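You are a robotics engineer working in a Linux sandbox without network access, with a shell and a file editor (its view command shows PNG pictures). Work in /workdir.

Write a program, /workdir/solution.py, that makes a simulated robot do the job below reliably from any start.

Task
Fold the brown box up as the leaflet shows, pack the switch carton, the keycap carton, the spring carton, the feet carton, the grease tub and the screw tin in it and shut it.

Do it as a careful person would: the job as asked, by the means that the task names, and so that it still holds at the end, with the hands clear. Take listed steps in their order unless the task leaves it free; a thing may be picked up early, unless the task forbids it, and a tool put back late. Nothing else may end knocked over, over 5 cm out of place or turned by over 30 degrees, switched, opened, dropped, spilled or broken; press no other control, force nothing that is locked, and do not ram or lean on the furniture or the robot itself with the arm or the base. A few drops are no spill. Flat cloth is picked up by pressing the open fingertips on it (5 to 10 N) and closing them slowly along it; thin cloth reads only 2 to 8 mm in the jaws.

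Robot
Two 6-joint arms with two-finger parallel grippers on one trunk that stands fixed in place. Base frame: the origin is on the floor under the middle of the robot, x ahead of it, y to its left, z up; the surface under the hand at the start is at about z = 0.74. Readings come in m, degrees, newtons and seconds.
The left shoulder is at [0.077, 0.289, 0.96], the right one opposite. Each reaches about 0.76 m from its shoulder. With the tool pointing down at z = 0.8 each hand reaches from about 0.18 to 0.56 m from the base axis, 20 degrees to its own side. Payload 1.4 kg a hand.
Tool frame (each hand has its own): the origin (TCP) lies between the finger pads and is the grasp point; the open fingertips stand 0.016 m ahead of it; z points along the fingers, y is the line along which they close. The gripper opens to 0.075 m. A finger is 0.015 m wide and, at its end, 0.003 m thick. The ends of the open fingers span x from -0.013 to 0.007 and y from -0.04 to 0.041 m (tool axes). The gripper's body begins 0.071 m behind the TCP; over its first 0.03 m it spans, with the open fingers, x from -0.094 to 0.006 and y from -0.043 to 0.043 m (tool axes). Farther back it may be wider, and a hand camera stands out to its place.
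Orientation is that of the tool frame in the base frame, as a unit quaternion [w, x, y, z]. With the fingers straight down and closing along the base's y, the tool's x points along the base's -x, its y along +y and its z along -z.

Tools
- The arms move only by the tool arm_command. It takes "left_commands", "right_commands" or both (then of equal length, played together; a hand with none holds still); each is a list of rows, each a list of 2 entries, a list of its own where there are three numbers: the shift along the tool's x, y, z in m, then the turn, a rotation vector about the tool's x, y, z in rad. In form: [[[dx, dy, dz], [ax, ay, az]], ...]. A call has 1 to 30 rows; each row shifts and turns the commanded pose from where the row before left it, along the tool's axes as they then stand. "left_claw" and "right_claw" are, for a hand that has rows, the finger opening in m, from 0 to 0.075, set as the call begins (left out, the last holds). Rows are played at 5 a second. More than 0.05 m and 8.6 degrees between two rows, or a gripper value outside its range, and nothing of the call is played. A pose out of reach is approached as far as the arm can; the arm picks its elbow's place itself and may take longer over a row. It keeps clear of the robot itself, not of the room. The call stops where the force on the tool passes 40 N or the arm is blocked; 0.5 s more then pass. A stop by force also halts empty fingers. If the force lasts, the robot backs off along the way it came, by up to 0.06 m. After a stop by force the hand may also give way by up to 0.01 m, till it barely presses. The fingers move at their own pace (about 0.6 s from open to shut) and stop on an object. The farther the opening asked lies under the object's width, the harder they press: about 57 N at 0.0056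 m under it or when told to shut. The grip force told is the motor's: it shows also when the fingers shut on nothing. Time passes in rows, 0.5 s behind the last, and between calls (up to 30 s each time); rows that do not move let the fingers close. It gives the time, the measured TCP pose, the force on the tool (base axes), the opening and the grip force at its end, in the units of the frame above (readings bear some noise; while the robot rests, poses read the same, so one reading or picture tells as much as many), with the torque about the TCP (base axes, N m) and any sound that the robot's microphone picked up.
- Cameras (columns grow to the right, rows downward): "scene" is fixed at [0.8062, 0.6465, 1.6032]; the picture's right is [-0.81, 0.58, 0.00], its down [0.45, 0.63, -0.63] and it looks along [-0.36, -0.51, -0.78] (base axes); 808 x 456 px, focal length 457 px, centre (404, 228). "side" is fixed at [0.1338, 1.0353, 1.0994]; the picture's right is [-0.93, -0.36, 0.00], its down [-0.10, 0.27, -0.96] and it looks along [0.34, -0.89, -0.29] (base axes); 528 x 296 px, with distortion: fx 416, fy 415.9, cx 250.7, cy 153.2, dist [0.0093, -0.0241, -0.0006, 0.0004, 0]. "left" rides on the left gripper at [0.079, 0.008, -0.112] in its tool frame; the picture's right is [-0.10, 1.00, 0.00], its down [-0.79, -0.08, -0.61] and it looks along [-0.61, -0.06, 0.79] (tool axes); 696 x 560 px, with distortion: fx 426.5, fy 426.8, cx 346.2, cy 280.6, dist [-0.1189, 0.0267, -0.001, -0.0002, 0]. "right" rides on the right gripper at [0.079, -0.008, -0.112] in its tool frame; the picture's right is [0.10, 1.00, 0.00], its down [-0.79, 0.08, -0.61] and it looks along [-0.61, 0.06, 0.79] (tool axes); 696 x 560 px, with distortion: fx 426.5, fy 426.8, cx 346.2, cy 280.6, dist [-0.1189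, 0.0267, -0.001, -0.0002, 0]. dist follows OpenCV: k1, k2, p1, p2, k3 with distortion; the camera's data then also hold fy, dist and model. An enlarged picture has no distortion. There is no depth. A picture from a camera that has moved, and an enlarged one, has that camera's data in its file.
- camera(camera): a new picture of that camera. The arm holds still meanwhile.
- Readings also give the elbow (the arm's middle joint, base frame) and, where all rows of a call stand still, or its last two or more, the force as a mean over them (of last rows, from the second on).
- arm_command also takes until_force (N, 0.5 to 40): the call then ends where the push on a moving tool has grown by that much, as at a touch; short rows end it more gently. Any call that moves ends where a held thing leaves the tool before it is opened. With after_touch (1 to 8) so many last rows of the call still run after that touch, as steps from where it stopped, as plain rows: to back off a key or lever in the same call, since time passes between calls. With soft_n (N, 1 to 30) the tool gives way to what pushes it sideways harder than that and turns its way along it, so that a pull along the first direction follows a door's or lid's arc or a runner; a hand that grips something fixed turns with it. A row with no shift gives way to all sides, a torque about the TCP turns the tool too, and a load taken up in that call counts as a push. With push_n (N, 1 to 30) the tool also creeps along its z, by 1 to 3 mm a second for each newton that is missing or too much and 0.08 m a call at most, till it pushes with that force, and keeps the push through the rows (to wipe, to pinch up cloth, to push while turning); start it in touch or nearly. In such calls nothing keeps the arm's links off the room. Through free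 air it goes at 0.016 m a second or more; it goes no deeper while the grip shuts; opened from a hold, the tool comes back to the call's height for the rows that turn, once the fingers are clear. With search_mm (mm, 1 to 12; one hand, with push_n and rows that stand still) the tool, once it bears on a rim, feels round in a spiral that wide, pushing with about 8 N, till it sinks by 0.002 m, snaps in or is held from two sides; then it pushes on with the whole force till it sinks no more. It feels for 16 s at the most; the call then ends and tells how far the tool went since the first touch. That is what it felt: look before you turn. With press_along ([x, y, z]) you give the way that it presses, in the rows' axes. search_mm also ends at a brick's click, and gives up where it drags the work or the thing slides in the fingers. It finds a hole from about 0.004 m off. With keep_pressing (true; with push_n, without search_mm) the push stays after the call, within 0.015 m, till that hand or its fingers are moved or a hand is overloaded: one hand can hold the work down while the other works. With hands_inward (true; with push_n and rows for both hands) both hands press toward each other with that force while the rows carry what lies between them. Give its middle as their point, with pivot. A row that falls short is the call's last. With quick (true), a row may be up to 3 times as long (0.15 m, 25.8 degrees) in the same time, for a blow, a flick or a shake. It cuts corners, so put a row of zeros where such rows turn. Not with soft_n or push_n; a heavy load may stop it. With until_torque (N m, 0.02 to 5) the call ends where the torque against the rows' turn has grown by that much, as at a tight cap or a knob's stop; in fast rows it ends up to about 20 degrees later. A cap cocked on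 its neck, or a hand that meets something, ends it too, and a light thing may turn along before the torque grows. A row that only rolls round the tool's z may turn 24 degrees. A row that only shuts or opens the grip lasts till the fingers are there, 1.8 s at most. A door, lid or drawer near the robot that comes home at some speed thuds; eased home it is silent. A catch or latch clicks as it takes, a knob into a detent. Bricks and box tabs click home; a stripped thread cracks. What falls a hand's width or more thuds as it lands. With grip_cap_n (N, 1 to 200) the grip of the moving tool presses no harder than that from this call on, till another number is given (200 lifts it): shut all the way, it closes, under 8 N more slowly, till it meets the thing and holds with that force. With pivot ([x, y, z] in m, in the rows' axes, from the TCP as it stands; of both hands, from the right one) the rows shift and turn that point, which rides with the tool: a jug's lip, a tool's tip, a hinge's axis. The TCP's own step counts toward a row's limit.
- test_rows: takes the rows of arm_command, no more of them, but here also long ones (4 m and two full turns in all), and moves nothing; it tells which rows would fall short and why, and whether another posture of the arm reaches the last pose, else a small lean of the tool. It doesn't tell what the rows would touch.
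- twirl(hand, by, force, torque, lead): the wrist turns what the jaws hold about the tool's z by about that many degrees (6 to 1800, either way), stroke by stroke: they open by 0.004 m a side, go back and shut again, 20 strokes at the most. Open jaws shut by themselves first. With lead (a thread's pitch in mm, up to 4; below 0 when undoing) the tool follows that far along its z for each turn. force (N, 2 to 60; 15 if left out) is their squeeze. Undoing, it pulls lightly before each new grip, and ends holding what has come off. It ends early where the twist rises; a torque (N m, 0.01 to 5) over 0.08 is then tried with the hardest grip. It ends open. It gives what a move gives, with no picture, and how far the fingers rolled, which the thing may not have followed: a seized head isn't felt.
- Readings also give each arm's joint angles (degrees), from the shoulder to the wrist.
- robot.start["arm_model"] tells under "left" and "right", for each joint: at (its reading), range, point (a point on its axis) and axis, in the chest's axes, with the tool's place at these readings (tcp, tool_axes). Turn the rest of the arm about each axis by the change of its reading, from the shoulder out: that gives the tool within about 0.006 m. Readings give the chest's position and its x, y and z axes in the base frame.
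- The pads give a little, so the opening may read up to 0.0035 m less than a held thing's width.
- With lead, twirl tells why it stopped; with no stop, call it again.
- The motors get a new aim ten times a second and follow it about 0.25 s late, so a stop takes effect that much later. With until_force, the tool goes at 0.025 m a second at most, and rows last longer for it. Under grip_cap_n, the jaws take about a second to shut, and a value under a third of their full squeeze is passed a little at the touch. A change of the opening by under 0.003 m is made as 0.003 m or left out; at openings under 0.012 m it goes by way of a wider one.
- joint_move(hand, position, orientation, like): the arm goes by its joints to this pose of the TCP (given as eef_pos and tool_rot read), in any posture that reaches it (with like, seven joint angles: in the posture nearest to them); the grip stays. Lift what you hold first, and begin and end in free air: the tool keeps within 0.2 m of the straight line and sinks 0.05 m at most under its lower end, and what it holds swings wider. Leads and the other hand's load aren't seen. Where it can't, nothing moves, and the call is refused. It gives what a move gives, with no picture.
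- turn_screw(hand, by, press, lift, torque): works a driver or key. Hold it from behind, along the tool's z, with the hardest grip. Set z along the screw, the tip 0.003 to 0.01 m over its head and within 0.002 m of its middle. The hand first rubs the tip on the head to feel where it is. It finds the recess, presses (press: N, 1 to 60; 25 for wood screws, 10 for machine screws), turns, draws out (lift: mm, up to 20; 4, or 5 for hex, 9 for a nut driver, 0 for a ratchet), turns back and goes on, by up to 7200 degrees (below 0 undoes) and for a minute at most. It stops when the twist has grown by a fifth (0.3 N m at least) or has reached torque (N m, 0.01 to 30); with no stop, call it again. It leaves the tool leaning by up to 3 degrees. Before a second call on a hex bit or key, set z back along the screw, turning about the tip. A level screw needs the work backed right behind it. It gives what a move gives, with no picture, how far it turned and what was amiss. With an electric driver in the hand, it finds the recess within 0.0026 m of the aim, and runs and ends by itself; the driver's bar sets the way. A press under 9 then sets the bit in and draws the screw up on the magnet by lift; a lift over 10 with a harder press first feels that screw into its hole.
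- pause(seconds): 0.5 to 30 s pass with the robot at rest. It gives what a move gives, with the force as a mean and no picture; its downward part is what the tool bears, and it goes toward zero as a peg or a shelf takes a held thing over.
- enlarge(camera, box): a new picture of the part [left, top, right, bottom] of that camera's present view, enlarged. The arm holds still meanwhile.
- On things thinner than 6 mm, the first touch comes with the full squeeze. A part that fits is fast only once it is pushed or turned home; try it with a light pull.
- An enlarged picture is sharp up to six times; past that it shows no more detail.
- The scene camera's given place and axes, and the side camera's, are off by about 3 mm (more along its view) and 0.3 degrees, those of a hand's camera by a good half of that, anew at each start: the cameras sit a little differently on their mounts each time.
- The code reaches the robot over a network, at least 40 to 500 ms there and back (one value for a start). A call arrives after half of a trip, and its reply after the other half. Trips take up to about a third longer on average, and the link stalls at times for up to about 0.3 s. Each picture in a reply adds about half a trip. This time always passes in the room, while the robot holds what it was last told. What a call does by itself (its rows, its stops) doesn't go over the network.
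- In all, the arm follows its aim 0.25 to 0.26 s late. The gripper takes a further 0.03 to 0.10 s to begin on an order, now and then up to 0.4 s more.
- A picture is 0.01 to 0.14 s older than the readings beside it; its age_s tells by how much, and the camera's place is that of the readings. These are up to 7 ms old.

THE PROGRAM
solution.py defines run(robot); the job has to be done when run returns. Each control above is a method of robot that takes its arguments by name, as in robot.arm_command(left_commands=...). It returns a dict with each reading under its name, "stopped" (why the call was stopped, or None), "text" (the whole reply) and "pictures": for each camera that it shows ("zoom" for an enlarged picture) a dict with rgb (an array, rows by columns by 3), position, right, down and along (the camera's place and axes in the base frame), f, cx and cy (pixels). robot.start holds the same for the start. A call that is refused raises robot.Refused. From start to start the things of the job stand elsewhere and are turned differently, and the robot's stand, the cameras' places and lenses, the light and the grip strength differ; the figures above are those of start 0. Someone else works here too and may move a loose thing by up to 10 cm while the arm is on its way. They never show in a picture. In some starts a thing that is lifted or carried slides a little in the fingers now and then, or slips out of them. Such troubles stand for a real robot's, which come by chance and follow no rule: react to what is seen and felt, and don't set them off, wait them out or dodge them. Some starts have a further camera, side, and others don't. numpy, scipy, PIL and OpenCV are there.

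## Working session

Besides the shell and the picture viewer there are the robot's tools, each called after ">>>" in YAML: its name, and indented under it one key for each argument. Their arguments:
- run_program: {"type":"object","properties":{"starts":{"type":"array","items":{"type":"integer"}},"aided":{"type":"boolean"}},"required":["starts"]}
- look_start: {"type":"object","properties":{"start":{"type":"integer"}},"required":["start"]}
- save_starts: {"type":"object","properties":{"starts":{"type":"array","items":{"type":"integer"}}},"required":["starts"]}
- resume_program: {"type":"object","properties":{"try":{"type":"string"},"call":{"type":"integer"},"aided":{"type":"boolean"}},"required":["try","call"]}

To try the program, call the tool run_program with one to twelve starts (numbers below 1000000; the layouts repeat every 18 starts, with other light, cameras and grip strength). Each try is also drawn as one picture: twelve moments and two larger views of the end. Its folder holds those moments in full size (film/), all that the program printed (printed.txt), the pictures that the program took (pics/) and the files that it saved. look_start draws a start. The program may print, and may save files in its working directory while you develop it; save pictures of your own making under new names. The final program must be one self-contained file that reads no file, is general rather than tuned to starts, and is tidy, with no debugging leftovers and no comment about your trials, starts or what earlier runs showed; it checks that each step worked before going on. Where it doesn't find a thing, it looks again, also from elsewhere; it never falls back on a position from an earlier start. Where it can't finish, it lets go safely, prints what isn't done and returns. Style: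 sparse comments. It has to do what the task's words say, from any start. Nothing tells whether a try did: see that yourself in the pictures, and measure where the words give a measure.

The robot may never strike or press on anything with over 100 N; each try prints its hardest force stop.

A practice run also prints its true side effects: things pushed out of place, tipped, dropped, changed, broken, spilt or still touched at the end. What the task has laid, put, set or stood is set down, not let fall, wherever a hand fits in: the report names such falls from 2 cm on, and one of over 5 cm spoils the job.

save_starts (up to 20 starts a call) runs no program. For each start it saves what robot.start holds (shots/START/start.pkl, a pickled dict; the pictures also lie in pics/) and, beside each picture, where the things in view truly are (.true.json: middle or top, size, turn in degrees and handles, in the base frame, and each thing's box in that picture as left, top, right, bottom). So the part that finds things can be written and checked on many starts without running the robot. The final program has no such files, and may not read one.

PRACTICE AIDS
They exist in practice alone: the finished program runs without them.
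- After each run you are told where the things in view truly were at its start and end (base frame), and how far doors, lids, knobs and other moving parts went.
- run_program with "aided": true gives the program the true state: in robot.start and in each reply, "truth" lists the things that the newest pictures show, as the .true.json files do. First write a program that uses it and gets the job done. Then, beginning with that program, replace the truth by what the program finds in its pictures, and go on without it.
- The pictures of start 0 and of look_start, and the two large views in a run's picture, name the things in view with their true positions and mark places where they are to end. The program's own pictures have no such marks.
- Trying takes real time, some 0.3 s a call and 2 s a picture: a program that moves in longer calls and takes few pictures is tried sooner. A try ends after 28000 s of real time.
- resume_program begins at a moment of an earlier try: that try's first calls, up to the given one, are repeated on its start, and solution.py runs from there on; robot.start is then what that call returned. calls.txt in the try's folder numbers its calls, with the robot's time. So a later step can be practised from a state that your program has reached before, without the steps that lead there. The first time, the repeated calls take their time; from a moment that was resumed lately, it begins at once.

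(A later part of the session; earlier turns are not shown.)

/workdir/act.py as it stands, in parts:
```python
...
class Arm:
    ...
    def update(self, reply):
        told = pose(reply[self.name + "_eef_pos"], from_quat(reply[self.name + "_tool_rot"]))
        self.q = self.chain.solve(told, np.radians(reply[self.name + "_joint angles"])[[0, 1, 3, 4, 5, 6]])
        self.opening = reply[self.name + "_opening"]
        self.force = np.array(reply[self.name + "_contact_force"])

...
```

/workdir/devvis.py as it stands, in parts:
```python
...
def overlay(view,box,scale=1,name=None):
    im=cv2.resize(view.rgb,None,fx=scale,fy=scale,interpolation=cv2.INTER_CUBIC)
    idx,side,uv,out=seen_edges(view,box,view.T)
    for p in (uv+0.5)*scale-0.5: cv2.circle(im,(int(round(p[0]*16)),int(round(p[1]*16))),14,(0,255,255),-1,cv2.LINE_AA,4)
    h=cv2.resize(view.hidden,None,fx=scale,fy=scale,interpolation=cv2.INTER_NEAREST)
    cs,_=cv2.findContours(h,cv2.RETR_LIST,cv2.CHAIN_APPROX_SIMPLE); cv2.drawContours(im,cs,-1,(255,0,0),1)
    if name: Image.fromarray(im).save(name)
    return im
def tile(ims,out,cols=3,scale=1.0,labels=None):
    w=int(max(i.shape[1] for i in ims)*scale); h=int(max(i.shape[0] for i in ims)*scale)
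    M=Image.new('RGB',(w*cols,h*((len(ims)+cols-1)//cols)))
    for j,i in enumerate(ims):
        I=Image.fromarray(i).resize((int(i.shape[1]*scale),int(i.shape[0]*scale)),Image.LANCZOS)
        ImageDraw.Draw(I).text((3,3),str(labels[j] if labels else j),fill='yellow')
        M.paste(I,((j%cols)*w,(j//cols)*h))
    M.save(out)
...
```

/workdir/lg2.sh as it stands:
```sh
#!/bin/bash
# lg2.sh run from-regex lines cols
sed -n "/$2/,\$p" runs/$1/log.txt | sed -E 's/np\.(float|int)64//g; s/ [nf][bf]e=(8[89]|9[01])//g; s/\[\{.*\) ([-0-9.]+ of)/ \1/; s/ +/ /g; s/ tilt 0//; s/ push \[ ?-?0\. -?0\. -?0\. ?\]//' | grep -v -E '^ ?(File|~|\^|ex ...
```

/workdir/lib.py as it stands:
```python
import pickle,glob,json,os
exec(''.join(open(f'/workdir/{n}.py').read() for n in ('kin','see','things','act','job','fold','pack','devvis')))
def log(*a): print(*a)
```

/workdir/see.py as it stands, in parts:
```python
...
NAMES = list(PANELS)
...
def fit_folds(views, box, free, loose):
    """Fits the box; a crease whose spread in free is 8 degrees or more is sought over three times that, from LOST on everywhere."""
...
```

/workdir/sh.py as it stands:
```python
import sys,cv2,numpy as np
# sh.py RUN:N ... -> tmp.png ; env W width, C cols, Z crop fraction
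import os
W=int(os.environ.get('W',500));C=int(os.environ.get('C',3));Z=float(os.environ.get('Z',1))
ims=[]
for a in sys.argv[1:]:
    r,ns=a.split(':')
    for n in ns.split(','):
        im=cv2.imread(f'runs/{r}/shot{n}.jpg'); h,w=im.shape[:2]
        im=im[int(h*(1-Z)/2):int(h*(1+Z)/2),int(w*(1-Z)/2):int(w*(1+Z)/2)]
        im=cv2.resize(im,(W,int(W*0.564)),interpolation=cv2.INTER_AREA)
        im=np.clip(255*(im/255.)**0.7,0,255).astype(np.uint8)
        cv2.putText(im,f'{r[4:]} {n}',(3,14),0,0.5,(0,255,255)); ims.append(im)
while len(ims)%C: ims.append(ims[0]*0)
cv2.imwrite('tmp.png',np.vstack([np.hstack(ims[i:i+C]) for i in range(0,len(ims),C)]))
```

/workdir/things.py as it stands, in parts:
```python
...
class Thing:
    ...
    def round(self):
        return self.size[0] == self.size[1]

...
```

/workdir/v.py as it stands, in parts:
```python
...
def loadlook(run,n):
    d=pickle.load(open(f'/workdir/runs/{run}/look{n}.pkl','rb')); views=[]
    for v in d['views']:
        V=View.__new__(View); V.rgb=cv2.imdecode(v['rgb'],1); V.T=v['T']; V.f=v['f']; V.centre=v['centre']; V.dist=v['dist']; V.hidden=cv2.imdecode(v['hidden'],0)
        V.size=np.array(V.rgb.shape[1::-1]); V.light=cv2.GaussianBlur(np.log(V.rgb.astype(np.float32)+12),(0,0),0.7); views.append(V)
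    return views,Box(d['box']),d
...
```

```bash
cd /workdir && cat sum.py && python3 sum.py 4
```

```text
import sys,glob,os,re
n=int(sys.argv[1]); pat=sys.argv[2] if len(sys.argv)>2 else 'TROUBLE|Traceback|Error|TEXT'
runs=sorted(glob.glob('/workdir/runs/*'),key=lambda d:int(os.path.basename(d).split('_')[0]))[-n:]
for d in runs:
    L=open(d+'/log.txt').read().split('\n') if os.path.exists(d+'/log.txt') else []
    print('==',os.path.basename(d),' '.join(f'{l.split()[1]}:{l.split()[3]}' for l in L if l.startswith('CHECKPOINT')))
    for l in [l for l in L if re.search(pat,l) and 'stops so far' not in l][:25]:
        print('  ',re.sub(r'np\.\w+','',l)[:int(sys.argv[3]) if len(sys.argv)>3 else 150])
== 080_start5 0:35 near:124 1:200 2:291 rolled:424 3:460 4:501 5:588 6:616 7:654 8:679 9:705 10:728 11:753 12:802 13:918
      TEXT 84 left hand out of reach, approached as far as the arm can: row 3 (row 3: the arm would meet the robot's body; short by 0.004 m and 1.0 degre
      TEXT 101 left hand out of reach, approached as far as the arm can: row 9 (row 9: the arm would meet the robot's body; short by 0.006 m and 2.0 degr
      TEXT 446 heard: click, click
   TROUBLE folding the wings the left hand can't reach [0.239 0.263 0.928]
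   TROUBLE packing the screw tin the screw tin was missed
== 080_start8 0:31 near:115 1:190 2:284
   TROUBLE making the front wall the right hand has no hold on the inner panel
   TROUBLE making the front wall the right hand has no hold on the inner panel
   TROUBLE making the front wall the right hand has no hold on the inner panel
   TROUBLE making the front wall the right hand has no hold on the inner panel
   TROUBLE making the front wall the right hand has no hold on the inner panel
== 080_start10 0:27 near:124 1:195 2:278 rolled:406 3:440 4:480 5:537 6:565 7:599 8:625 9:650 10:672 11:696 12:721 13:837
      TEXT 57 stopped in row 8 (left hand): the held thing left the tool; the commanded pose is now the measured one
   TROUBLE raising the sides a move was stopped: stopped in row 8 (left hand): the held thing left the tool; the commanded pose is now the measured one
      TEXT 427 heard: click, click
== 080_start9 0:35 near:122 1:193 2:298 rolled:428 3:461 4:494 5:549 6:575 7:613 8:638 9:663 10:687 11:712 12:736 13:852
      TEXT 449 heard: click, click
```

```bash
cd /workdir && ./lg2.sh 080_start10 'CHECKPOINT 12' 20 230; ./lg2.sh 080_start8 'CHECKPOINT 2' 26 200; grep -c . runs/080_start10/log.txt; grep "^\[" runs/080_start10/log.txt | tail -3 | cut -c1-30
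```

```text
CHECKPOINT 12 call 721
choose the foot of the box right (0, 1, 40) 5.9 of 16
look 724 0.46/214 0.29/81 [-0.8 0.5 -0.9] err -20.9 -2.5 -0.5 rim=82/88 inner=98/92
choose the lid's back left (-10, 1, 66) 6.8 of 13
[24] lower 23 | x 0.4014 y 0.1029 yaw -3.9 z 0.741 front=90 inner=92 rim=88 back=87 lid=38
 left tip [-0.5 66.3 72.9] lag [-0.5 -1.1 -0.3] push [0. 0. 0.3] F [ 0.7 1. -0.5] open 67.8 grip 0.0
choose the tuck right (0, 1) -7.5 of 5
[25] tucking | x 0.4030 y 0.1067 yaw -2.9 z 0.741 tuck=83 back=86 rim=88 lid=77 inner=92 front=90
 right tip [ 5.3 -60.5 86.9] lag [ 5.3 -2.7 3.4] push [-0. 5.7 -0.2] F [-1.4 -9.4 2.6] open 0.0 grip 0.0
 left tip [ 0.3 51.9 61.8] lag [ 0.3 -0.8 1. ] push [-0. -5.1 -4.2] F [0.1 7. 1.3] open 67.9 grip 0.8
 left tip [-0.6 50.7 55.2] lag [-0.6 2.5 5.1] push [ 0. 0. -10.] F [-1.4 4.6 13.2] open 67.8 grip 0.2
look 837 0.60/91 err -21.0 -0.8 0.7 rim=82/88 back=88/? lid=117/51 tuck=90/54
CHECKPOINT 13 call 837
[26] end | x 0.4028 y 0.1061 yaw -3.0 z 0.741 near wing=88 lid=51 tuck=54 rim=88 front=90
CHECKPOINT 2 call 284
choose the near panel left ((33, -42, 20, -1), (1.5381980 -7.1 of 7
look 288 0.74/199 0.61/117 [ 1.3 -0.2 -0.3] err -4.5 10.6 1.2 near=87/87 nbe=101/89
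 left tip [-100.2 43.4 32.6] lag [ 2.3 1.4 -0.3] F [-0.3 1.1 1.1] open 1.9 grip 54.3
 left tip [-97.3 42.6 32.8] lag [5.2 0.6 0.3] push [-1.3 -0.1 1.5] F [2.4 0.7 0.3] open 1.9 grip 55.1
look 301 0.72/173 err -3.3 9.8 1.2 nbe=101/89
look 303 0.86/146 err -5.4 11.8 0.9 front=1/0 back=13/11 nbe=101/89
choose the inner panel right ((30, 0, 30, -1), 20, [{'x': ( 0.5 of 197
astray {'front': 10, 'inner': 10}
look 306 0.77/148 0.20/27 [-0.1 0.3 0.2] err -5.4 10.6 0.9 front=24/0 inner=1/0 nbe=101/89
 right tip [ -1.5 -153.1 52.4] lag [-1.5 0.7 -0.3] F [-0.5 -1.1 -0.6] open 0.0 grip 42.3
TROUBLE making the front wall the right hand has no hold on the inner panel
[12] trouble | x 0.3953 y 0.1812 yaw -6.8 z 0.761 tilt 13 near=90 back=11
 left tip [-98.7 43.3 28.4] lag [3.4 3.7 1.6] push [-0. -0.2 1. ] F [-0.9 -1. 1. ] open 1.9 grip 55.4
 right tip [ -1.5 -153.1 52.4] lag [-1.5 0.7 -0.3] F [-0.5 -1.1 -0.6] open 0.0 grip 42.3
choose a place to look from left [[-0.3536 0.866 0.3536 0.27 ]
 [ 0. 7.3 of 355
choose a place to look from right [[-0.1228 -0.9848 0.1228 0.3 ]
 [-0. -7.1 of 353
astray {'back': 10, 'lid': 10}
look 328 0.64/352 0.75/255 0.69/320 [-0.3 0.3 0.1] err -3.7 9.2 1.3 front=-1/? rim=1/? inner=1/? near=90/87 nbe=101/89
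choose the near panel left ((33, -42, 20, -1), (1.1211868 -7.2 of 7
look 331 0.69/200 0.59/116 [ 0.7 -0.4 -0.2] err -3.6 10.5 1.2 near=87/87 nbe=101/89
 left tip [-100. 42.2 31.5] lag [ 2.7 0.2 -1.5] F [-0.4 0.3 0.9] open 2.2 grip 55.3
look 339 0.78/146 err -5.3 12.3 0.9 front=0/0 back=14/11 nbe=101/89
choose the inner panel right ((30, 0, 30, -1), 20, [{'x': ( 0.8 of 177
268
[24] lower 23 | x 0.4014 y 0.1
[25] tucking | x 0.4030 y 0.10
[26] end | x 0.4028 y 0.1061 y
```

```bash
cd /workdir && Z=0.8 python3 sh.py 080_start10:24,25,26 && cp tmp.png tmp1.png && python3 v.py 080_start10 724 837 && cp tmp.png tmp2.png && python3 v.py 080_start8 303 306 && cat v.py; ./lg2.sh 080_start10 'CHECKPOINT 5' 22 200; ./lg2.sh 080_start8 'CHECKPOINT 2' 100 200 | grep -E "^look|astray"
```

```text
import sys
from lib import *
def loadlook(run,n):
    d=pickle.load(open(f'/workdir/runs/{run}/look{n}.pkl','rb')); views=[]
    for v in d['views']:
        V=View.__new__(View); V.rgb=cv2.imdecode(v['rgb'],1); V.T=v['T']; V.f=v['f']; V.centre=v['centre']; V.dist=v['dist']; V.hidden=cv2.imdecode(v['hidden'],0)
        V.size=np.array(V.rgb.shape[1::-1]); V.light=cv2.GaussianBlur(np.log(V.rgb.astype(np.float32)+12),(0,0),0.7); views.append(V)
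    return views,Box(d['box']),d
if __name__=='__main__':
    ims=[]
    for n in sys.argv[2:]:
        views,box,d=loadlook(sys.argv[1],n); ims+=[overlay(v,box) for v in views]
    tile(ims,'tmp.png',2,0.9)
CHECKPOINT 5 call 537
 right tip [ -1.5 -77.6 20.1] lag [-1.5 0.4 2.5] push [ 0.1 -0.3 1.5] F [1. 1.2 0.1] open 8.5 grip 59.0
look 546 0.57/147 err -20.3 -1.6 -0.7 rim=82/89 inner=98/92
choose the tuck panel left ((24, 0, -15, 1), 0, [{'x': (0 -3.6 of 282
look 549 0.51/151 0.48/120 [-0.1 0.4 -0.4] err -19.9 -1.8 -0.8 rim=82/89 inner=98/92 tuck=-3/-5
 left tip [ -0.9 200.6 193.8] lag [-0.9 -2.2 0.1] F [-1.1 0.4 0. ] open 1.9 grip 59.2
[23] tuck | x 0.4369 y 0.1117 yaw 12.7 z 0.741 inner=92 front=90 rim=89 tuck=110 lid=22 near wing=87
 left tip [ -3.1 246.9 99.1] lag [-3.1 -3.1 -1.1] F [-1.4 1. 0.6] open 1.9 grip 59.3
choose a place to look from left [[-0.6634 0.6428 0.383 0.27 ]
 [ 0. -0.4 of 355
look 565 0.62/170 0.62/194 [-1.8 -0.7 0.3] err -16.7 -5.4 0.1 rim=82/89 inner=98/92 back=24/? lid=17/? tuck=61/?
CHECKPOINT 6 call 565
 right tip [ -0.4 -77.6 20.1] lag [-0.4 0.4 1.2] push [-0. -0.2 1.5] F [ 0.7 0.1 -0.5] open 8.5 grip 58.6
look 577 0.44/168 0.54/51 [ 0.7 -0.1 -0.7] err -19.2 -4.1 -0.5 rim=82/88 inner=98/91
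things 579 swi L 0.83 [-18, -10, 0] 2 key L 0.92 [-19, -8, 0] 2 spr L 0.86 [-21, -7, 0] 2 fee L 0.85 [-18, -9, 0] 2 gre L 1.23 [-20, -8, 0] scr L 1.29 [-20, -9, 0]
choose the switch carton right (0, 15, (0.058)) -0.4 of 2
choose the switch carton right (270, 15, (0.07)) -5.9 of 2
choose the switch carton right (0, 25, (0.058)) -0.2 of 2
choose a place for the switch carton right <<run_path>.Thing object at 0x7feb7742d7 -2.9 of 20
things 581 switch carton swi L 1.02 [-20, -8, 0] 2
 right tip [ -2.8 -172.3 14. ] lag [-0.8 0.1 -2.9] F [ 0.3 -0.8 1.6] open 33.4 grip 17.2
choose a place for the switch carton right <<run_path>.Thing object at 0x7feb7742d9 -2.9 of 226
look 288 0.74/199 0.61/117 [ 1.3 -0.2 -0.3] err -4.5 10.6 1.2 near=87/87 nbe=101/89
look 301 0.72/173 err -3.3 9.8 1.2 nbe=101/89
look 303 0.86/146 err -5.4 11.8 0.9 front=1/0 back=13/11 nbe=101/89
astray {'front': 10, 'inner': 10}
look 306 0.77/148 0.20/27 [-0.1 0.3 0.2] err -5.4 10.6 0.9 front=24/0 inner=1/0 nbe=101/89
astray {'back': 10, 'lid': 10}
look 328 0.64/352 0.75/255 0.69/320 [-0.3 0.3 0.1] err -3.7 9.2 1.3 front=-1/? rim=1/? inner=1/? near=90/87 nbe=101/89
look 331 0.69/200 0.59/116 [ 0.7 -0.4 -0.2] err -3.6 10.5 1.2 near=87/87 nbe=101/89
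look 339 0.78/146 err -5.3 12.3 0.9 front=0/0 back=14/11 nbe=101/89
astray {'front': 10, 'rim': 10, 'inner': 10}
look 342 0.78/147 0.30/27 [ 0.2 -0.3 0. ] err -5.8 11.2 0.9 front=23/0 inner=1/0 nbe=101/89
astray {'back': 10, 'lid': 10}
look 365 0.63/352 0.69/256 0.71/317 [-0.3 0.4 0.2] err -3.9 9.1 1.4 front=-0/? rim=1/? inner=0/? near=90/87 nbe=101/89
look 369 0.66/227 0.62/86 [0.9 1.1 1.4] err -3.9 10.3 1.2 near=87/87 nbe=101/89
look 385 0.70/237 0.59/91 [0.2 1. 1.6] err -3.4 10.0 1.1 near=90/87 nbe=101/89
look 391 0.71/202 0.63/110 [ 1. -0.5 -0.3] err -3.7 10.2 1.1 near=87/87 nbe=101/89
look 400 0.81/147 err -4.7 11.9 1.2 front=-0/0 back=14/12 nbe=101/89
astray {'front': 10, 'rim': 10, 'inner': 10, 'far': 10}
look 403 0.77/146 0.33/120 [-0.2 0.6 3.3] err -5.7 10.7 0.8 front=6/0 rim=-15/-0 inner=22/0 nbe=101/89
astray {'back': 10, 'lid': 10}
look 425 0.71/352 0.65/246 0.60/274 [-0.9 -0. 0.3] err -3.7 10.6 1.2 front=-1/? rim=1/? inner=-0/-0 near=90/87 nbe=101/89
look 428 0.73/197 0.61/115 [ 0.5 -0.3 0.3] err -3.7 10.8 1.3 near=87/87 nbe=101/89
look 441 0.79/174 err -3.6 10.2 1.2 nbe=101/89
look 443 0.77/146 err -4.7 11.7 1.1 front=-1/0 back=14/12 nbe=101/89
astray {'front': 10, 'rim': 10, 'inner': 10}
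look 446 0.73/149 0.29/28 [-0.2 0.2 -0.2] err -5.1 10.4 0.9 front=21/0 inner=-0/-0 nbe=101/89
astray {'back': 10, 'lid': 10}
look 467 0.65/352 0.75/257 0.69/318 [-0.5 0.7 0.2] err -3.8 8.9 1.1 front=-0/? rim=0/? inner=-0/? near=90/87 nbe=101/89
look 471 0.70/227 0.61/86 [1. 1.1 1.3] err -3.6 10.2 1.0 near=87/87 nbe=101/89
look 488 0.70/235 0.59/85 [-0. 0.3 1.5] err -3.6 10.1 1.1 near=87/87 nbe=101/89
look 494 0.68/199 0.63/111 [ 0.4 -0.5 -0.3] err -3.8 10.1 1.0 near=87/87 nbe=101/89
look 502 0.73/155 err -5.0 11.8 1.0 front=0/0 back=14/12 nbe=101/89
astray {'front': 10, 'rim': 10, 'inner': 10}
look 505 0.69/151 0.22/35 [ 0. 0. -0.1] err -5.3 10.5 0.9 front=23/0 rim=-7/-0 inner=0/-0 nbe=101/89
```

View /workdir/tmp1.png

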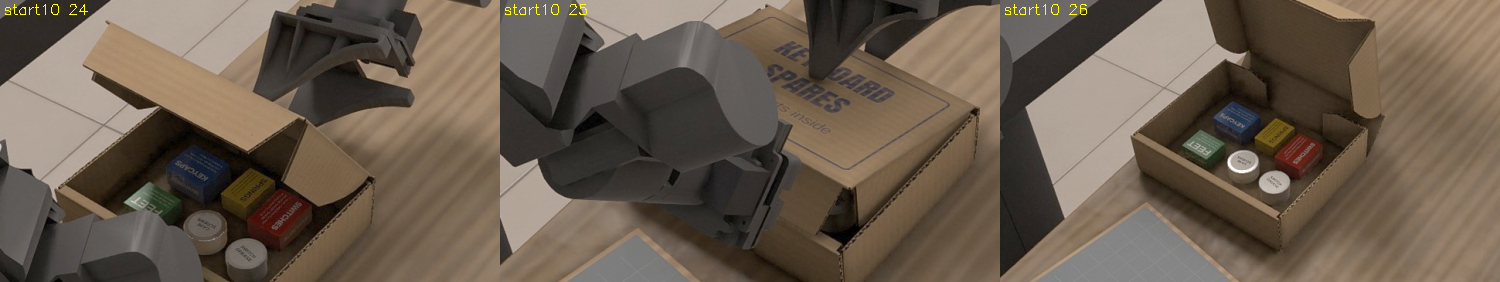

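View /workdir/tmp2.png

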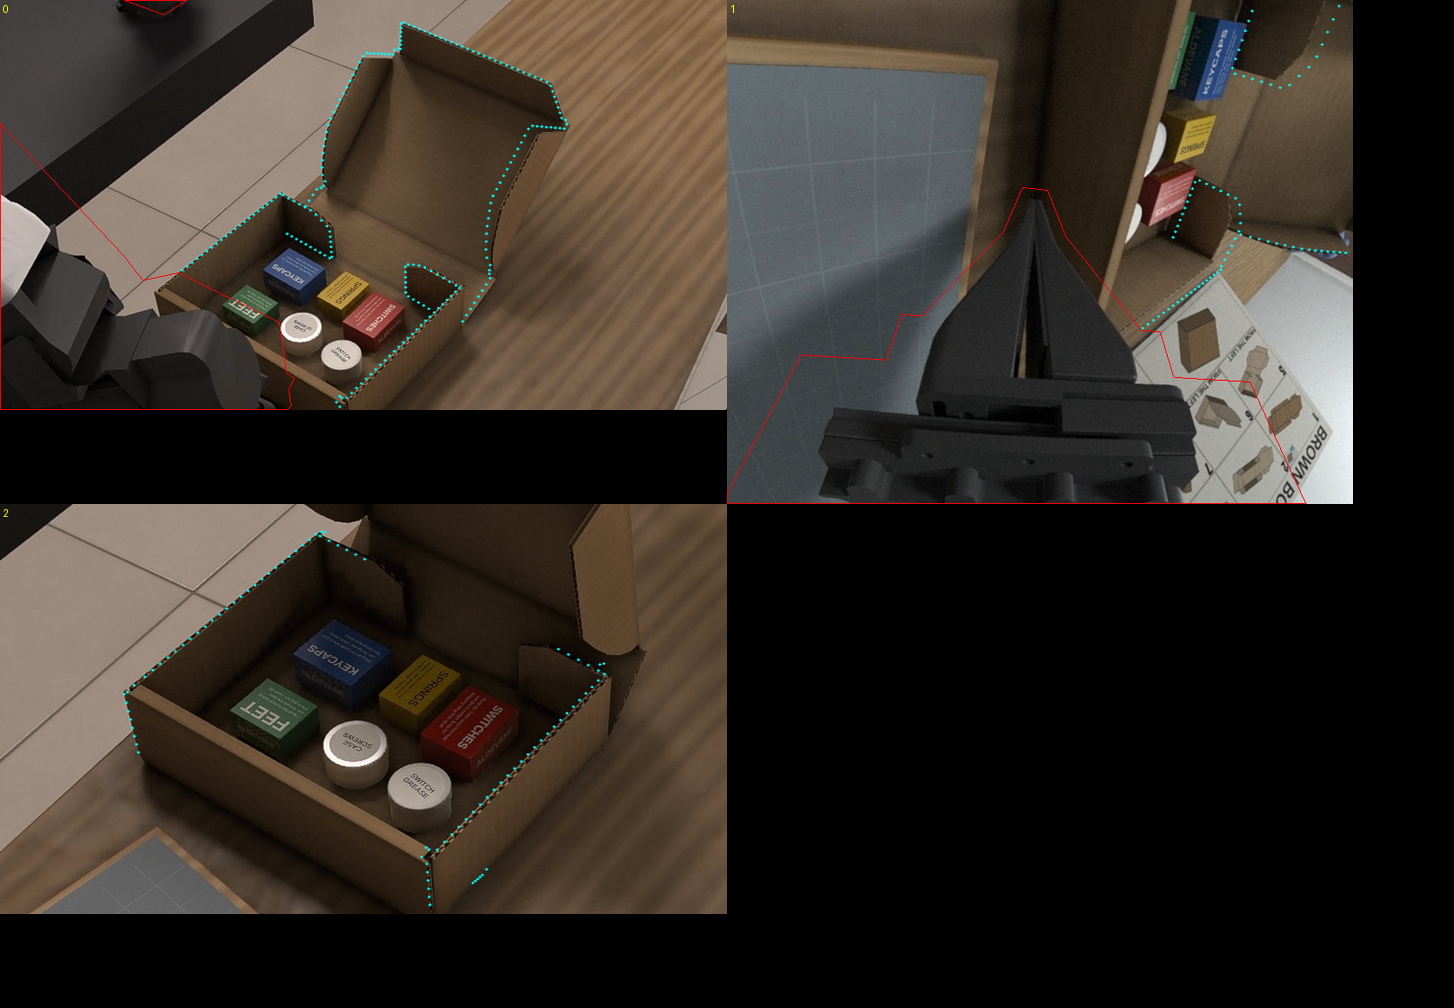

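View /workdir/tmp.png

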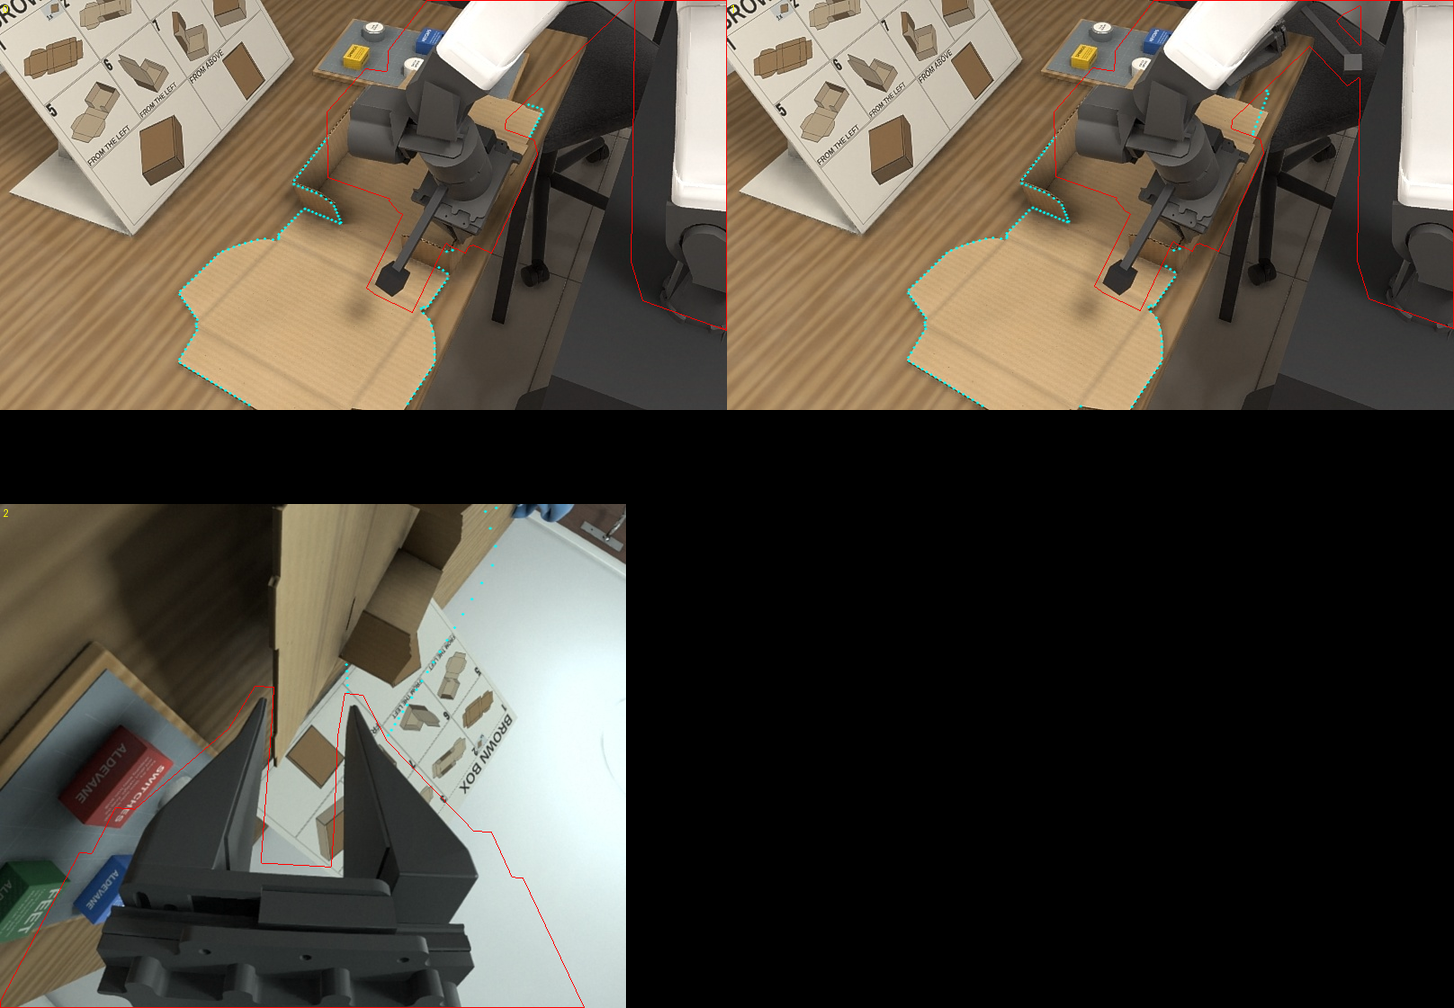

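```bash
cd /workdir && sed -n 1,100p see.py | cut -c1-190
```

```text
# ---------------------------------------------------------------- the box

TABLE = 0.74
CARD = 0.003
LOST = 30


def _blank():
    """Panels as name: (parent, hinge point, hinge axis, outline); flat, in mm.

    x runs from the near side to the far side, y from the front wall to the lid."""
    def mirrored(half):
        return half + [(-x, y) for x, y in reversed(half)]

    panels = {
        "base": (None, (0, 0), (1, 0), mirrored([(101.5, -81.5), (101.5, 81.5)])),
        "front": ("base", (0, -81.5), (-1, 0), mirrored([(102.5, -134.5), (102.5, -81.5)])),
        "rim": ("front", (0, -134.5), (-1, 0), mirrored([(98.7, -141.5), (98.7, -134.5)])),
        "inner": ("rim", (0, -141.5), (-1, 0), mirrored([(96, -192.7), (98.7, -141.5)])),
        "back": ("base", (0, 81.5), (1, 0), mirrored([(101.5, 81.5), (101.5, 134.5)])),
        "lid": ("back", (0, 134.5), (1, 0), mirrored([(97, 134.5), (97, 287.7)])),
        "tuck": ("lid", (0, 287.7), (1, 0), mirrored([(91.5, 287.7), (81, 331)])),
    }
    for name, s in (("near", -1), ("far", 1)):
        def side(points):
            return [(s * x, y) for x, y in points][::s]

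        ear = [(104.5, 78), (153, 78), (153, 119), (143, 138), (104.5, 138)]
        panels[name] = ("base", (s * 101.5, 0), (0, -s), side([(101.5, -78), (154.5, -78), (154.5, 78), (101.5, 78)]))
        panels[name + " front ear"] = (name, (0, -78), (-1, 0), side([(x, -y) for x, y in reversed(ear)]))
        panels[name + " back ear"] = (name, (0, 78), (1, 0), side(ear))
        panels[name + " wing"] = ("lid", (s * 97, 0), (0, -s), side(
            [(97, 141), (107, 143), (115, 149), (129, 167), (142.3, 191.5), (142.3, 263), (97, 281)]))
    return {name: (parent, np.r_[point, 0] / 1000, np.r_[axis, 0.0], np.c_[outline, np.zeros(len(outline))] / 1000)
            for name, (parent, point, axis, outline) in panels.items()}


PANELS = _blank()
NAMES = list(PANELS)
SLOTS = [np.array([(s * 0.0375, -0.0736, 0), (s * 0.074, -0.0736, 0), (s * 0.074, -0.078, 0), (s * 0.0375, -0.078, 0)])[::s]
         for s in (1, -1)]
PLACE = ("x", "y", "yaw", "z", "roll", "pitch")
STOPS = {"front": 91, "back": 91}


class Box(dict):
    """Where the base lies (m, degrees) and how far each crease is folded (degrees)."""

    def __init__(self, *args, **values):
        super().__init__({key: 0.0 for key in PLACE + tuple(NAMES[1:])})
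        self.update(*args, **values)

    def but(self, *args, **values):
        other = Box(self)
        other.update(*args, **values)
        return other

    @property
    def frame(self):
        R = Rot.from_euler("ZYX", [self["yaw"], self["pitch"], self["roll"]], degrees=True).as_matrix()
        return pose([self["x"], self["y"], TABLE + CARD / 2 + self["z"]], R)

    def panels(self):
        out = {"base": self.frame}
        for name in NAMES[1:]:
            parent, point, axis, _ = PANELS[name]
            out[name] = out[parent] @ turn_about(point, axis, math.radians(self[name]))
        return out


def _free_edges(step=0.006):
    """Samples of the cut edges: panel index, point, direction (the card lies to its left)."""
    index, points, directions = [], [], []
    loops = [(i, PANELS[name][3]) for i, name in enumerate(NAMES)] + [(0, slot) for slot in SLOTS]
    for k, (i, loop) in enumerate(loops):
        for a, b in zip(loop, np.roll(loop, -1, 0)):
            length = np.linalg.norm(b - a)
            d = (b - a) / length
            n = int(length / step)
            for p in a + np.outer((np.arange(n) + 0.5) / max(n, 1), b - a):
                beyond = p + 0.0005 * np.cross(d, EZ)
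                if k < len(NAMES) and any(_within(PANELS[m][3], beyond[None])[0] for m in NAMES):
                    continue
                index.append(i), points.append(p), directions.append(d)
    return np.array(index), np.array(points), np.array(directions)


def _within(outline, points, margin=0.0):
    edge = np.roll(outline, -1, 0) - outline
    normal = np.c_[-edge[:, 1], edge[:, 0]] / np.linalg.norm(edge, axis=1)[:, None]
    return (points[:, :2] @ normal.T - (outline[:, :2] * normal).sum(1) > margin).all(1)


EDGE_PANEL, EDGE_POINT, EDGE_ALONG = _free_edges()


# ---------------------------------------------------------------- pictures
```

```bash
cd /workdir && sed -n 100,366p see.py
```

```text
class View:
    """A picture with its camera; T is the camera's frame (right, down, along)."""

    def __init__(self, picture, T=None):
        self.rgb = picture["rgb"]
        axes = np.column_stack([picture[k] for k in ("right", "down", "along")])
        self.told = pose(picture["position"], Rot.from_matrix(axes).as_matrix())
        self.T = self.told if T is None else T
        self.f = np.array([picture["f"], picture.get("fy", picture["f"])])
        self.centre = np.array([picture["cx"], picture["cy"]]) - 0.5
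        self.dist = picture.get("dist")
        self.size = np.array(self.rgb.shape[1::-1])
        self.light = cv2.GaussianBlur(np.log(self.rgb.astype(np.float32) + 12), (0, 0), 0.7)
        self.hidden = np.zeros(self.rgb.shape[:2], np.uint8)

    def pixels(self, points, T=None):
        T = self.T if T is None else T
        d = (np.asarray(points, float) - T[:3, 3]) @ T[:3, :3]
        z = np.maximum(d[..., 2], 1e-3)
        x, y = d[..., 0] / z, d[..., 1] / z
        if self.dist is not None:
            k1, k2, p1, p2, k3 = self.dist
            r2 = np.minimum(x * x + y * y, 2.0)
            s = 1 + r2 * (k1 + r2 * (k2 + r2 * k3))
            x, y = x * s + 2 * p1 * x * y + p2 * (r2 + 2 * x * x), y * s + p1 * (r2 + 2 * y * y) + 2 * p2 * x * y
        return np.stack([x, y], -1) * self.f + self.centre

    def sample(self, image, uv):
        uv = np.asarray(uv, np.float32)
        grid = uv.reshape(len(uv), -1, 2)
        out = cv2.remap(image, grid, None, cv2.INTER_LINEAR, borderMode=cv2.BORDER_REPLICATE)
        return out.reshape(uv.shape[:-1] + image.shape[2:])

    def shows(self, uv, margin=3):
        inside = ((uv > margin) & (uv < self.size - 1 - margin)).all(-1)
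        ij = np.clip(np.nan_to_num(uv), 0, self.size - 1).astype(int)
        return inside & (self.hidden[ij[..., 1], ij[..., 0]] == 0)

    def hide(self, solids):
        for corners in solids:
            depth = (corners - self.T[:3, 3]) @ self.T[:3, 2]
            if depth.min() > 0.015:
                uv = np.clip(self.pixels(corners), -3000, 3000).astype(np.int32)
                cv2.fillConvexPoly(self.hidden, cv2.convexHull(uv), 1)


def block(x, y, z):
    return np.array([(a, b, c) for a in x for b in y for c in z], float)


def hand_solids(opening, grow=0.0):
    """Convex parts of a hand, in its tool frame."""
    g, half = grow, opening / 2
    parts = [block((-0.094 - g, 0.008 + g), (-0.048 - g, 0.048 + g), (-0.1, -0.069 + 2 * g)),
             block((-0.076 - g, -0.012 + g), (-0.032 - g, 0.032 + g), (-0.21, -0.1))]
    for s in (-1, 1):
        tip, waist, root = (block((x - g, 0.007 + g), (s * (half - g), s * (half + thick + g)), (z,)) for x, thick, z in (
            (-0.009, 0.003, 0.016 + g), (-0.032, 0.008, -0.012), (-0.072, 0.026, -0.052)))
        heel = block((-0.094 - g, 0.007 + g), (s * (half - g), s * (half + 0.03 + g)), (-0.05, -0.075))
        parts += [np.r_[tip, waist], np.r_[waist, root], heel]
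    return parts


# ---------------------------------------------------------------- fitting the box to pictures

def edge_points(box):
    """The cut edges' middle line, direction and face normal in the room."""
    frames = np.array([T for T in map(box.panels().get, NAMES)])[EDGE_PANEL]
    R = frames[:, :3, :3]
    return (np.einsum("nij,nj->ni", R, EDGE_POINT) + frames[:, :3, 3],
            np.einsum("nij,nj->ni", R, EDGE_ALONG), R[:, :, 2])


def unblocked(box, eye, points, own):
    """Whether no other panel stands between the eye and each point."""
    clear = np.ones(len(points), bool)
    frames = box.panels()
    for i, name in enumerate(NAMES):
        T = inv(frames[name])
        e, p = apply(T, eye), apply(T, points)
        with np.errstate(divide="ignore", invalid="ignore"):
            t = (e[2] - np.sign(e[2]) * CARD / 2) / (e[2] - p[:, 2])
        behind = (t > 0) & (t < 1) & (np.abs(p[:, 2] - np.sign(e[2]) * CARD / 2) > 0.0008) & (own != i)
        clear &= ~(behind & _within(PANELS[name][3], e + np.nan_to_num(t)[:, None] * (p - e), -0.0015))
    return clear


def seen_edges(view, box, T, panels=None):
    """The edges of the faces turned to the camera: index, side of the card, pixel, normal out of the face."""
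    points, along, normal = edge_points(box)
    ray = T[:3, 3] - points
    facing = (ray * normal).sum(1) / np.linalg.norm(ray, axis=1)
    side = np.sign(facing)
    points = points + normal * side[:, None] * CARD / 2
    uv = view.pixels(points, T)
    tangent = view.pixels(points + 0.001 * along, T) - uv
    length = np.linalg.norm(tangent, axis=1)
    out = np.c_[-tangent[:, 1], tangent[:, 0]] * (side / np.maximum(length, 1e-6))[:, None]
    depth = -ray @ T[:3, 2]
    ok = (np.abs(facing) > 0.02) & (depth > 0.03) & (length * depth > 0.00025 * view.f[0]) & view.shows(uv)
    if panels is not None:
        ok &= np.isin(EDGE_PANEL, [NAMES.index(name) for name in panels])
    ok[ok] = unblocked(box, T[:3, 3], points[ok], EDGE_PANEL[ok])
    return np.flatnonzero(ok), side[ok], uv[ok], out[ok]


def profiles(view, uv, out, reach):
    """Step in log brightness across each edge, at offsets -reach..reach pixels along its normal."""
    steps = np.arange(-reach - 1, reach + 1.01, 0.5)
    tangent = np.c_[-out[:, 1], out[:, 0]]
    grid = uv[:, None, None] + steps[None, :, None, None] * out[:, None, None] \
        + np.array([-2.0, 0, 2.0])[None, None, :, None] * tangent[:, None, None]
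    light = view.sample(view.light, grid).mean(2)
    return steps[2:-2], light[:, :-4] - light[:, 4:]


def nudge(T, d, about):
    """T moved by d[:3] and turned by the rotation vector d[3:] round a point."""
    R = Rot.from_rotvec(d[3:]).as_matrix()
    return pose(about + d[:3] - R @ about, R) @ T


def adjust(views, model, count, reaches, panels=None):
    """Fits count unknowns of spread 1 so that the box's edges meet those in the pictures.

    model(x) gives the box and each view's camera frame. Returns x and, per view and
    panel, how many edge samples were found and how many were in sight."""
    x = np.zeros(count)
    for reach in reaches:
        box, cameras = model(x)
        matches = []
        for view, T in zip(views, cameras):
            index, side, uv, out = seen_edges(view, box, T, panels)
            shift, weight = find_steps(view, uv, out, reach, lambda step: np.maximum(step, -0.6 * step))
            matches.append((index, side, uv + shift[:, None] * out, out, weight))

        def misses(x):
            box, cameras = model(x)
            points, _, normal = edge_points(box)
            return np.concatenate([
                ((view.pixels(points[index] + normal[index] * side[:, None] * CARD / 2, T) - uv) * out).sum(1)
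                for view, T, (index, side, uv, out, _) in zip(views, cameras, matches)])

        x = robust_step(misses, x, np.concatenate([m[4] for m in matches]), reach)
    miss = np.split(np.abs(misses(x)), np.cumsum([len(m[0]) for m in matches])[:-1])
    report = np.array([[np.bincount(EDGE_PANEL[m[0]], w, len(NAMES)) for w in ((d < 1.3) * m[4], None)]
                       for m, d in zip(matches, miss)])
    for view, T in zip(views, model(x)[1]):
        view.T = T
    return x, report


def find_steps(view, uv, out, reach, strength_of):
    """How far along out the best brightness step lies from each pixel, and how clear it is."""
    if len(uv) == 0:
        return np.zeros(0), np.zeros(0)
    offsets, step = profiles(view, uv, out, reach)
    strength = strength_of(step.mean(2))
    best = (np.minimum(strength, 0.25 + 0.2 * strength) * np.exp(-0.5 * (offsets / reach) ** 2)).argmax(1)
    best = np.clip(best, 1, len(offsets) - 2)
    a, b, c = (strength[np.arange(len(best)), best + k] for k in (-1, 0, 1))
    shift = offsets[best] + 0.5 * np.clip((a - c) / np.minimum(2 * (a - 2 * b + c), -1e-6), -1, 1)
    return shift, np.clip((b - 0.02) / 0.08, 0, 1) * (b >= 0.97 * np.maximum(a, c))


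def robust_step(misses, x, weights, reach):
    miss = misses(x)
    J = np.column_stack([(misses(x + 1e-3 * e) - miss) / 1e-3 for e in np.eye(len(x))])
    dx = np.zeros(len(x))
    for width in np.geomspace(reach, max(0.25 * reach, 0.6), 6):
        w = weights / (1 + ((miss + J @ dx) / width) ** 2) ** 2 / (1 + width) ** 2
        dx = -np.linalg.solve(J.T @ (w[:, None] * J) + np.eye(len(x)), J.T @ (w * miss) + x)
    return x + dx


def fit(views, box, free, loose, reaches=(8, 5, 3, 2, 2), panels=None):
    """Fits the box's values named in free (name: spread) and the cameras.

    loose gives for each view None or (spread in m, spread in degrees, the point it turns about)."""
    keys = list(free)
    movers = [i for i, spread in enumerate(loose) if spread is not None]
    scale = np.r_[[free[k] for k in keys],
                  [v for i in movers for v in [loose[i][0]] * 3 + [math.radians(loose[i][1])] * 3]]
    starts = [view.T for view in views]

    def model(x):
        v = x * scale
        cameras = list(starts)
        for n, i in enumerate(movers):
            cameras[i] = nudge(starts[i], v[len(keys) + 6 * n:][:6], loose[i][2])
        return box.but({k: min(box[k] + d, STOPS.get(k, 360)) for k, d in zip(keys, v)}), cameras

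    x, report = adjust(views, model, len(scale), reaches, panels)
    return model(x)[0], report


def tally(report, names=NAMES):
    """How many of these panels' edge samples were found, and how many were in sight."""
    return report.reshape(-1, 2, len(NAMES))[:, :, [NAMES.index(n) for n in names]].sum((0, 2))


def share(report, names=NAMES):
    found, sought = tally(report, names)
    return found / max(sought, 1)


def merit(report):
    return report[:, 0].sum() - 0.45 * report[:, 1].sum()


def best_fit(views, boxes, free, loose, reaches, panels=None):
    """Of the fits begun at each of these boxes, the one whose edges show best; later ones must be clearly better."""
    starts, best = [view.T for view in views], None
    for box in boxes:
        for view, T in zip(views, starts):
            view.T = T
        box, report = fit(views, box, free, loose, reaches, panels)
        if best is None or merit(report) > merit(best[1]) + 1.5:
            best = box, report, [view.T for view in views]
    for view, T in zip(views, best[2]):
        view.T = T
    return best[:2]


def offspring(name):
    return [other for other in NAMES if name in lineage(other)]


def likely(views, box, name, shown):
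    """Of all the states that a crease and those in a row with it can have, the few that suit the pictures best."""
    if name == "front":
        rims = {b: np.interp(b, (0, 140, 180), (0, 36, 82)) for b in range(0, 181, 5)}
        boxes = [box.but(front=a, rim=rim, inner=b - rim) for a in range(0, 91, 3) for b, rim in rims.items() if b <= 20 + 2 * a]
    elif name == "back":
        boxes = [box.but(back=a, lid=b) for a in range(0, 91, 5) for b in range(0, 91, 4)]
    else:
        boxes = [box.but({name: a}) for a in range(-16, 105, 4)]
    scores = np.zeros(len(boxes))
    for view in views:
        maps = edge_maps(view, 4)
        maps = np.maximum(maps, 0.8 * np.roll(maps, 6, 0))
        for i, box in enumerate(boxes):
            uv, out = seen_edges(view, box, view.T, shown)[2:]
            single = np.unique(uv // 7, axis=0, return_index=True)[1]
            scores[i] += 0.4 * len(single) - map_score(view, maps, uv[single], out[single])
    return [boxes[i] for i in np.argsort(scores)[:12]]


def fit_folds(views, box, free, loose):
    """Fits the box; a crease whose spread in free is 8 degrees or more is sought over three times that, from LOST on everywhere."""
    unsure = [name for name in NAMES if free.get(name, 0) >= 8]
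    starts = [view.T for view in views]
    for i, name in enumerate(unsure):
        later = [other for other in unsure[i + 1:] if free[name] >= LOST or other not in offspring(name)]
        shown = [panel for panel in NAMES if not set(later) & set(lineage(panel))]
        boxes = [box.but({name: box[name] + by}) for by in sorted(np.arange(-3, 3.1, 0.75) * free[name], key=abs)]
        box = best_fit(views, boxes if free[name] < LOST else likely(views, box, name, shown),
                       {key: min(spread, 4) for key, spread in free.items() if key in PLACE or key in shown}, loose, (12, 7, 4, 2), shown)[0]
        for view, T in zip(views, starts):
            view.T = T
    return fit(views, box, {key: min(spread, 4) for key, spread in free.items()}, loose, (12, 8, 5, 3, 2, 2))


def lineage(name):
    return [name] + lineage(PANELS[name][0]) if name else []
```

```bash
cd /workdir && cat > t60.py <<'EOF'
from v import *
run='080_start8'
_,box,_=loadlook(run,303)
views,b2,d=loadlook(run,306)
print({k:round(v,3) for k,v in box.items()}); print(d['free'])
ims=[overlay(views[1],box)]
free={name:2 for name in NAMES[1:] if box[name] and name!='near' and 'ear' != name[-3:]}
free.update(x=0.006,y=0.006,yaw=2.0,inner=3)
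T=views[1].T
b,rep=fit_folds(views,box,free,[None,(0.002,0.5,T[:3,3]+0.13*T[:3,2])])
print({k:round(b[k],3) for k in free}); print(NAMES); print(rep.round(0).astype(int))
ims.append(overlay(views[1],b))
tile(ims,'tmp.png',2,1.0)
EOF
python3 t60.py
```

```text
{'x': np.float64(0.389), 'y': np.float64(0.192), 'yaw': np.float64(-6.059), 'z': np.float64(0.024), 'roll': np.float64(-13.699), 'pitch': np.float64(0.375), 'front': np.float64(0.917), 'rim': 0.0, 'inner': 0.0, 'back': np.float64(13.217), 'lid': np.float64(-0.337), 'tuck': 0.0, 'near': np.float64(88.211), 'near front ear': np.float64(87.395), 'near back ear': np.float64(100.505), 'near wing': 0.0, 'far': np.float64(82.949), 'far front ear': np.float64(88.055), 'far back ear': np.float64(88.546), 'far wing': 0.0}
{'inner': 3}
{'front': np.float64(2.228), 'back': np.float64(13.085), 'lid': np.float64(-0.283), 'far': np.float64(82.772), 'x': np.float64(0.389), 'y': np.float64(0.192), 'yaw': np.float64(-6.087), 'inner': np.float64(1.535)}
['base', 'front', 'rim', 'inner', 'back', 'lid', 'tuck', 'near', 'near front ear', 'near back ear', 'near wing', 'far', 'far front ear', 'far back ear', 'far wing']
[[[ 0  0  0  6 14  2 24  0  0  2 14 11  0 19 26]
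  [ 0  0  0 12 18  4 24  1  0  4 20 13  0 25 28]]

 [[ 1  1  0  5  0  0  0  0  0  0  0  1  8  3  0]
  [12  9  1 41  0  0  0  0  4  0  0 17 25 16  0]]]
```

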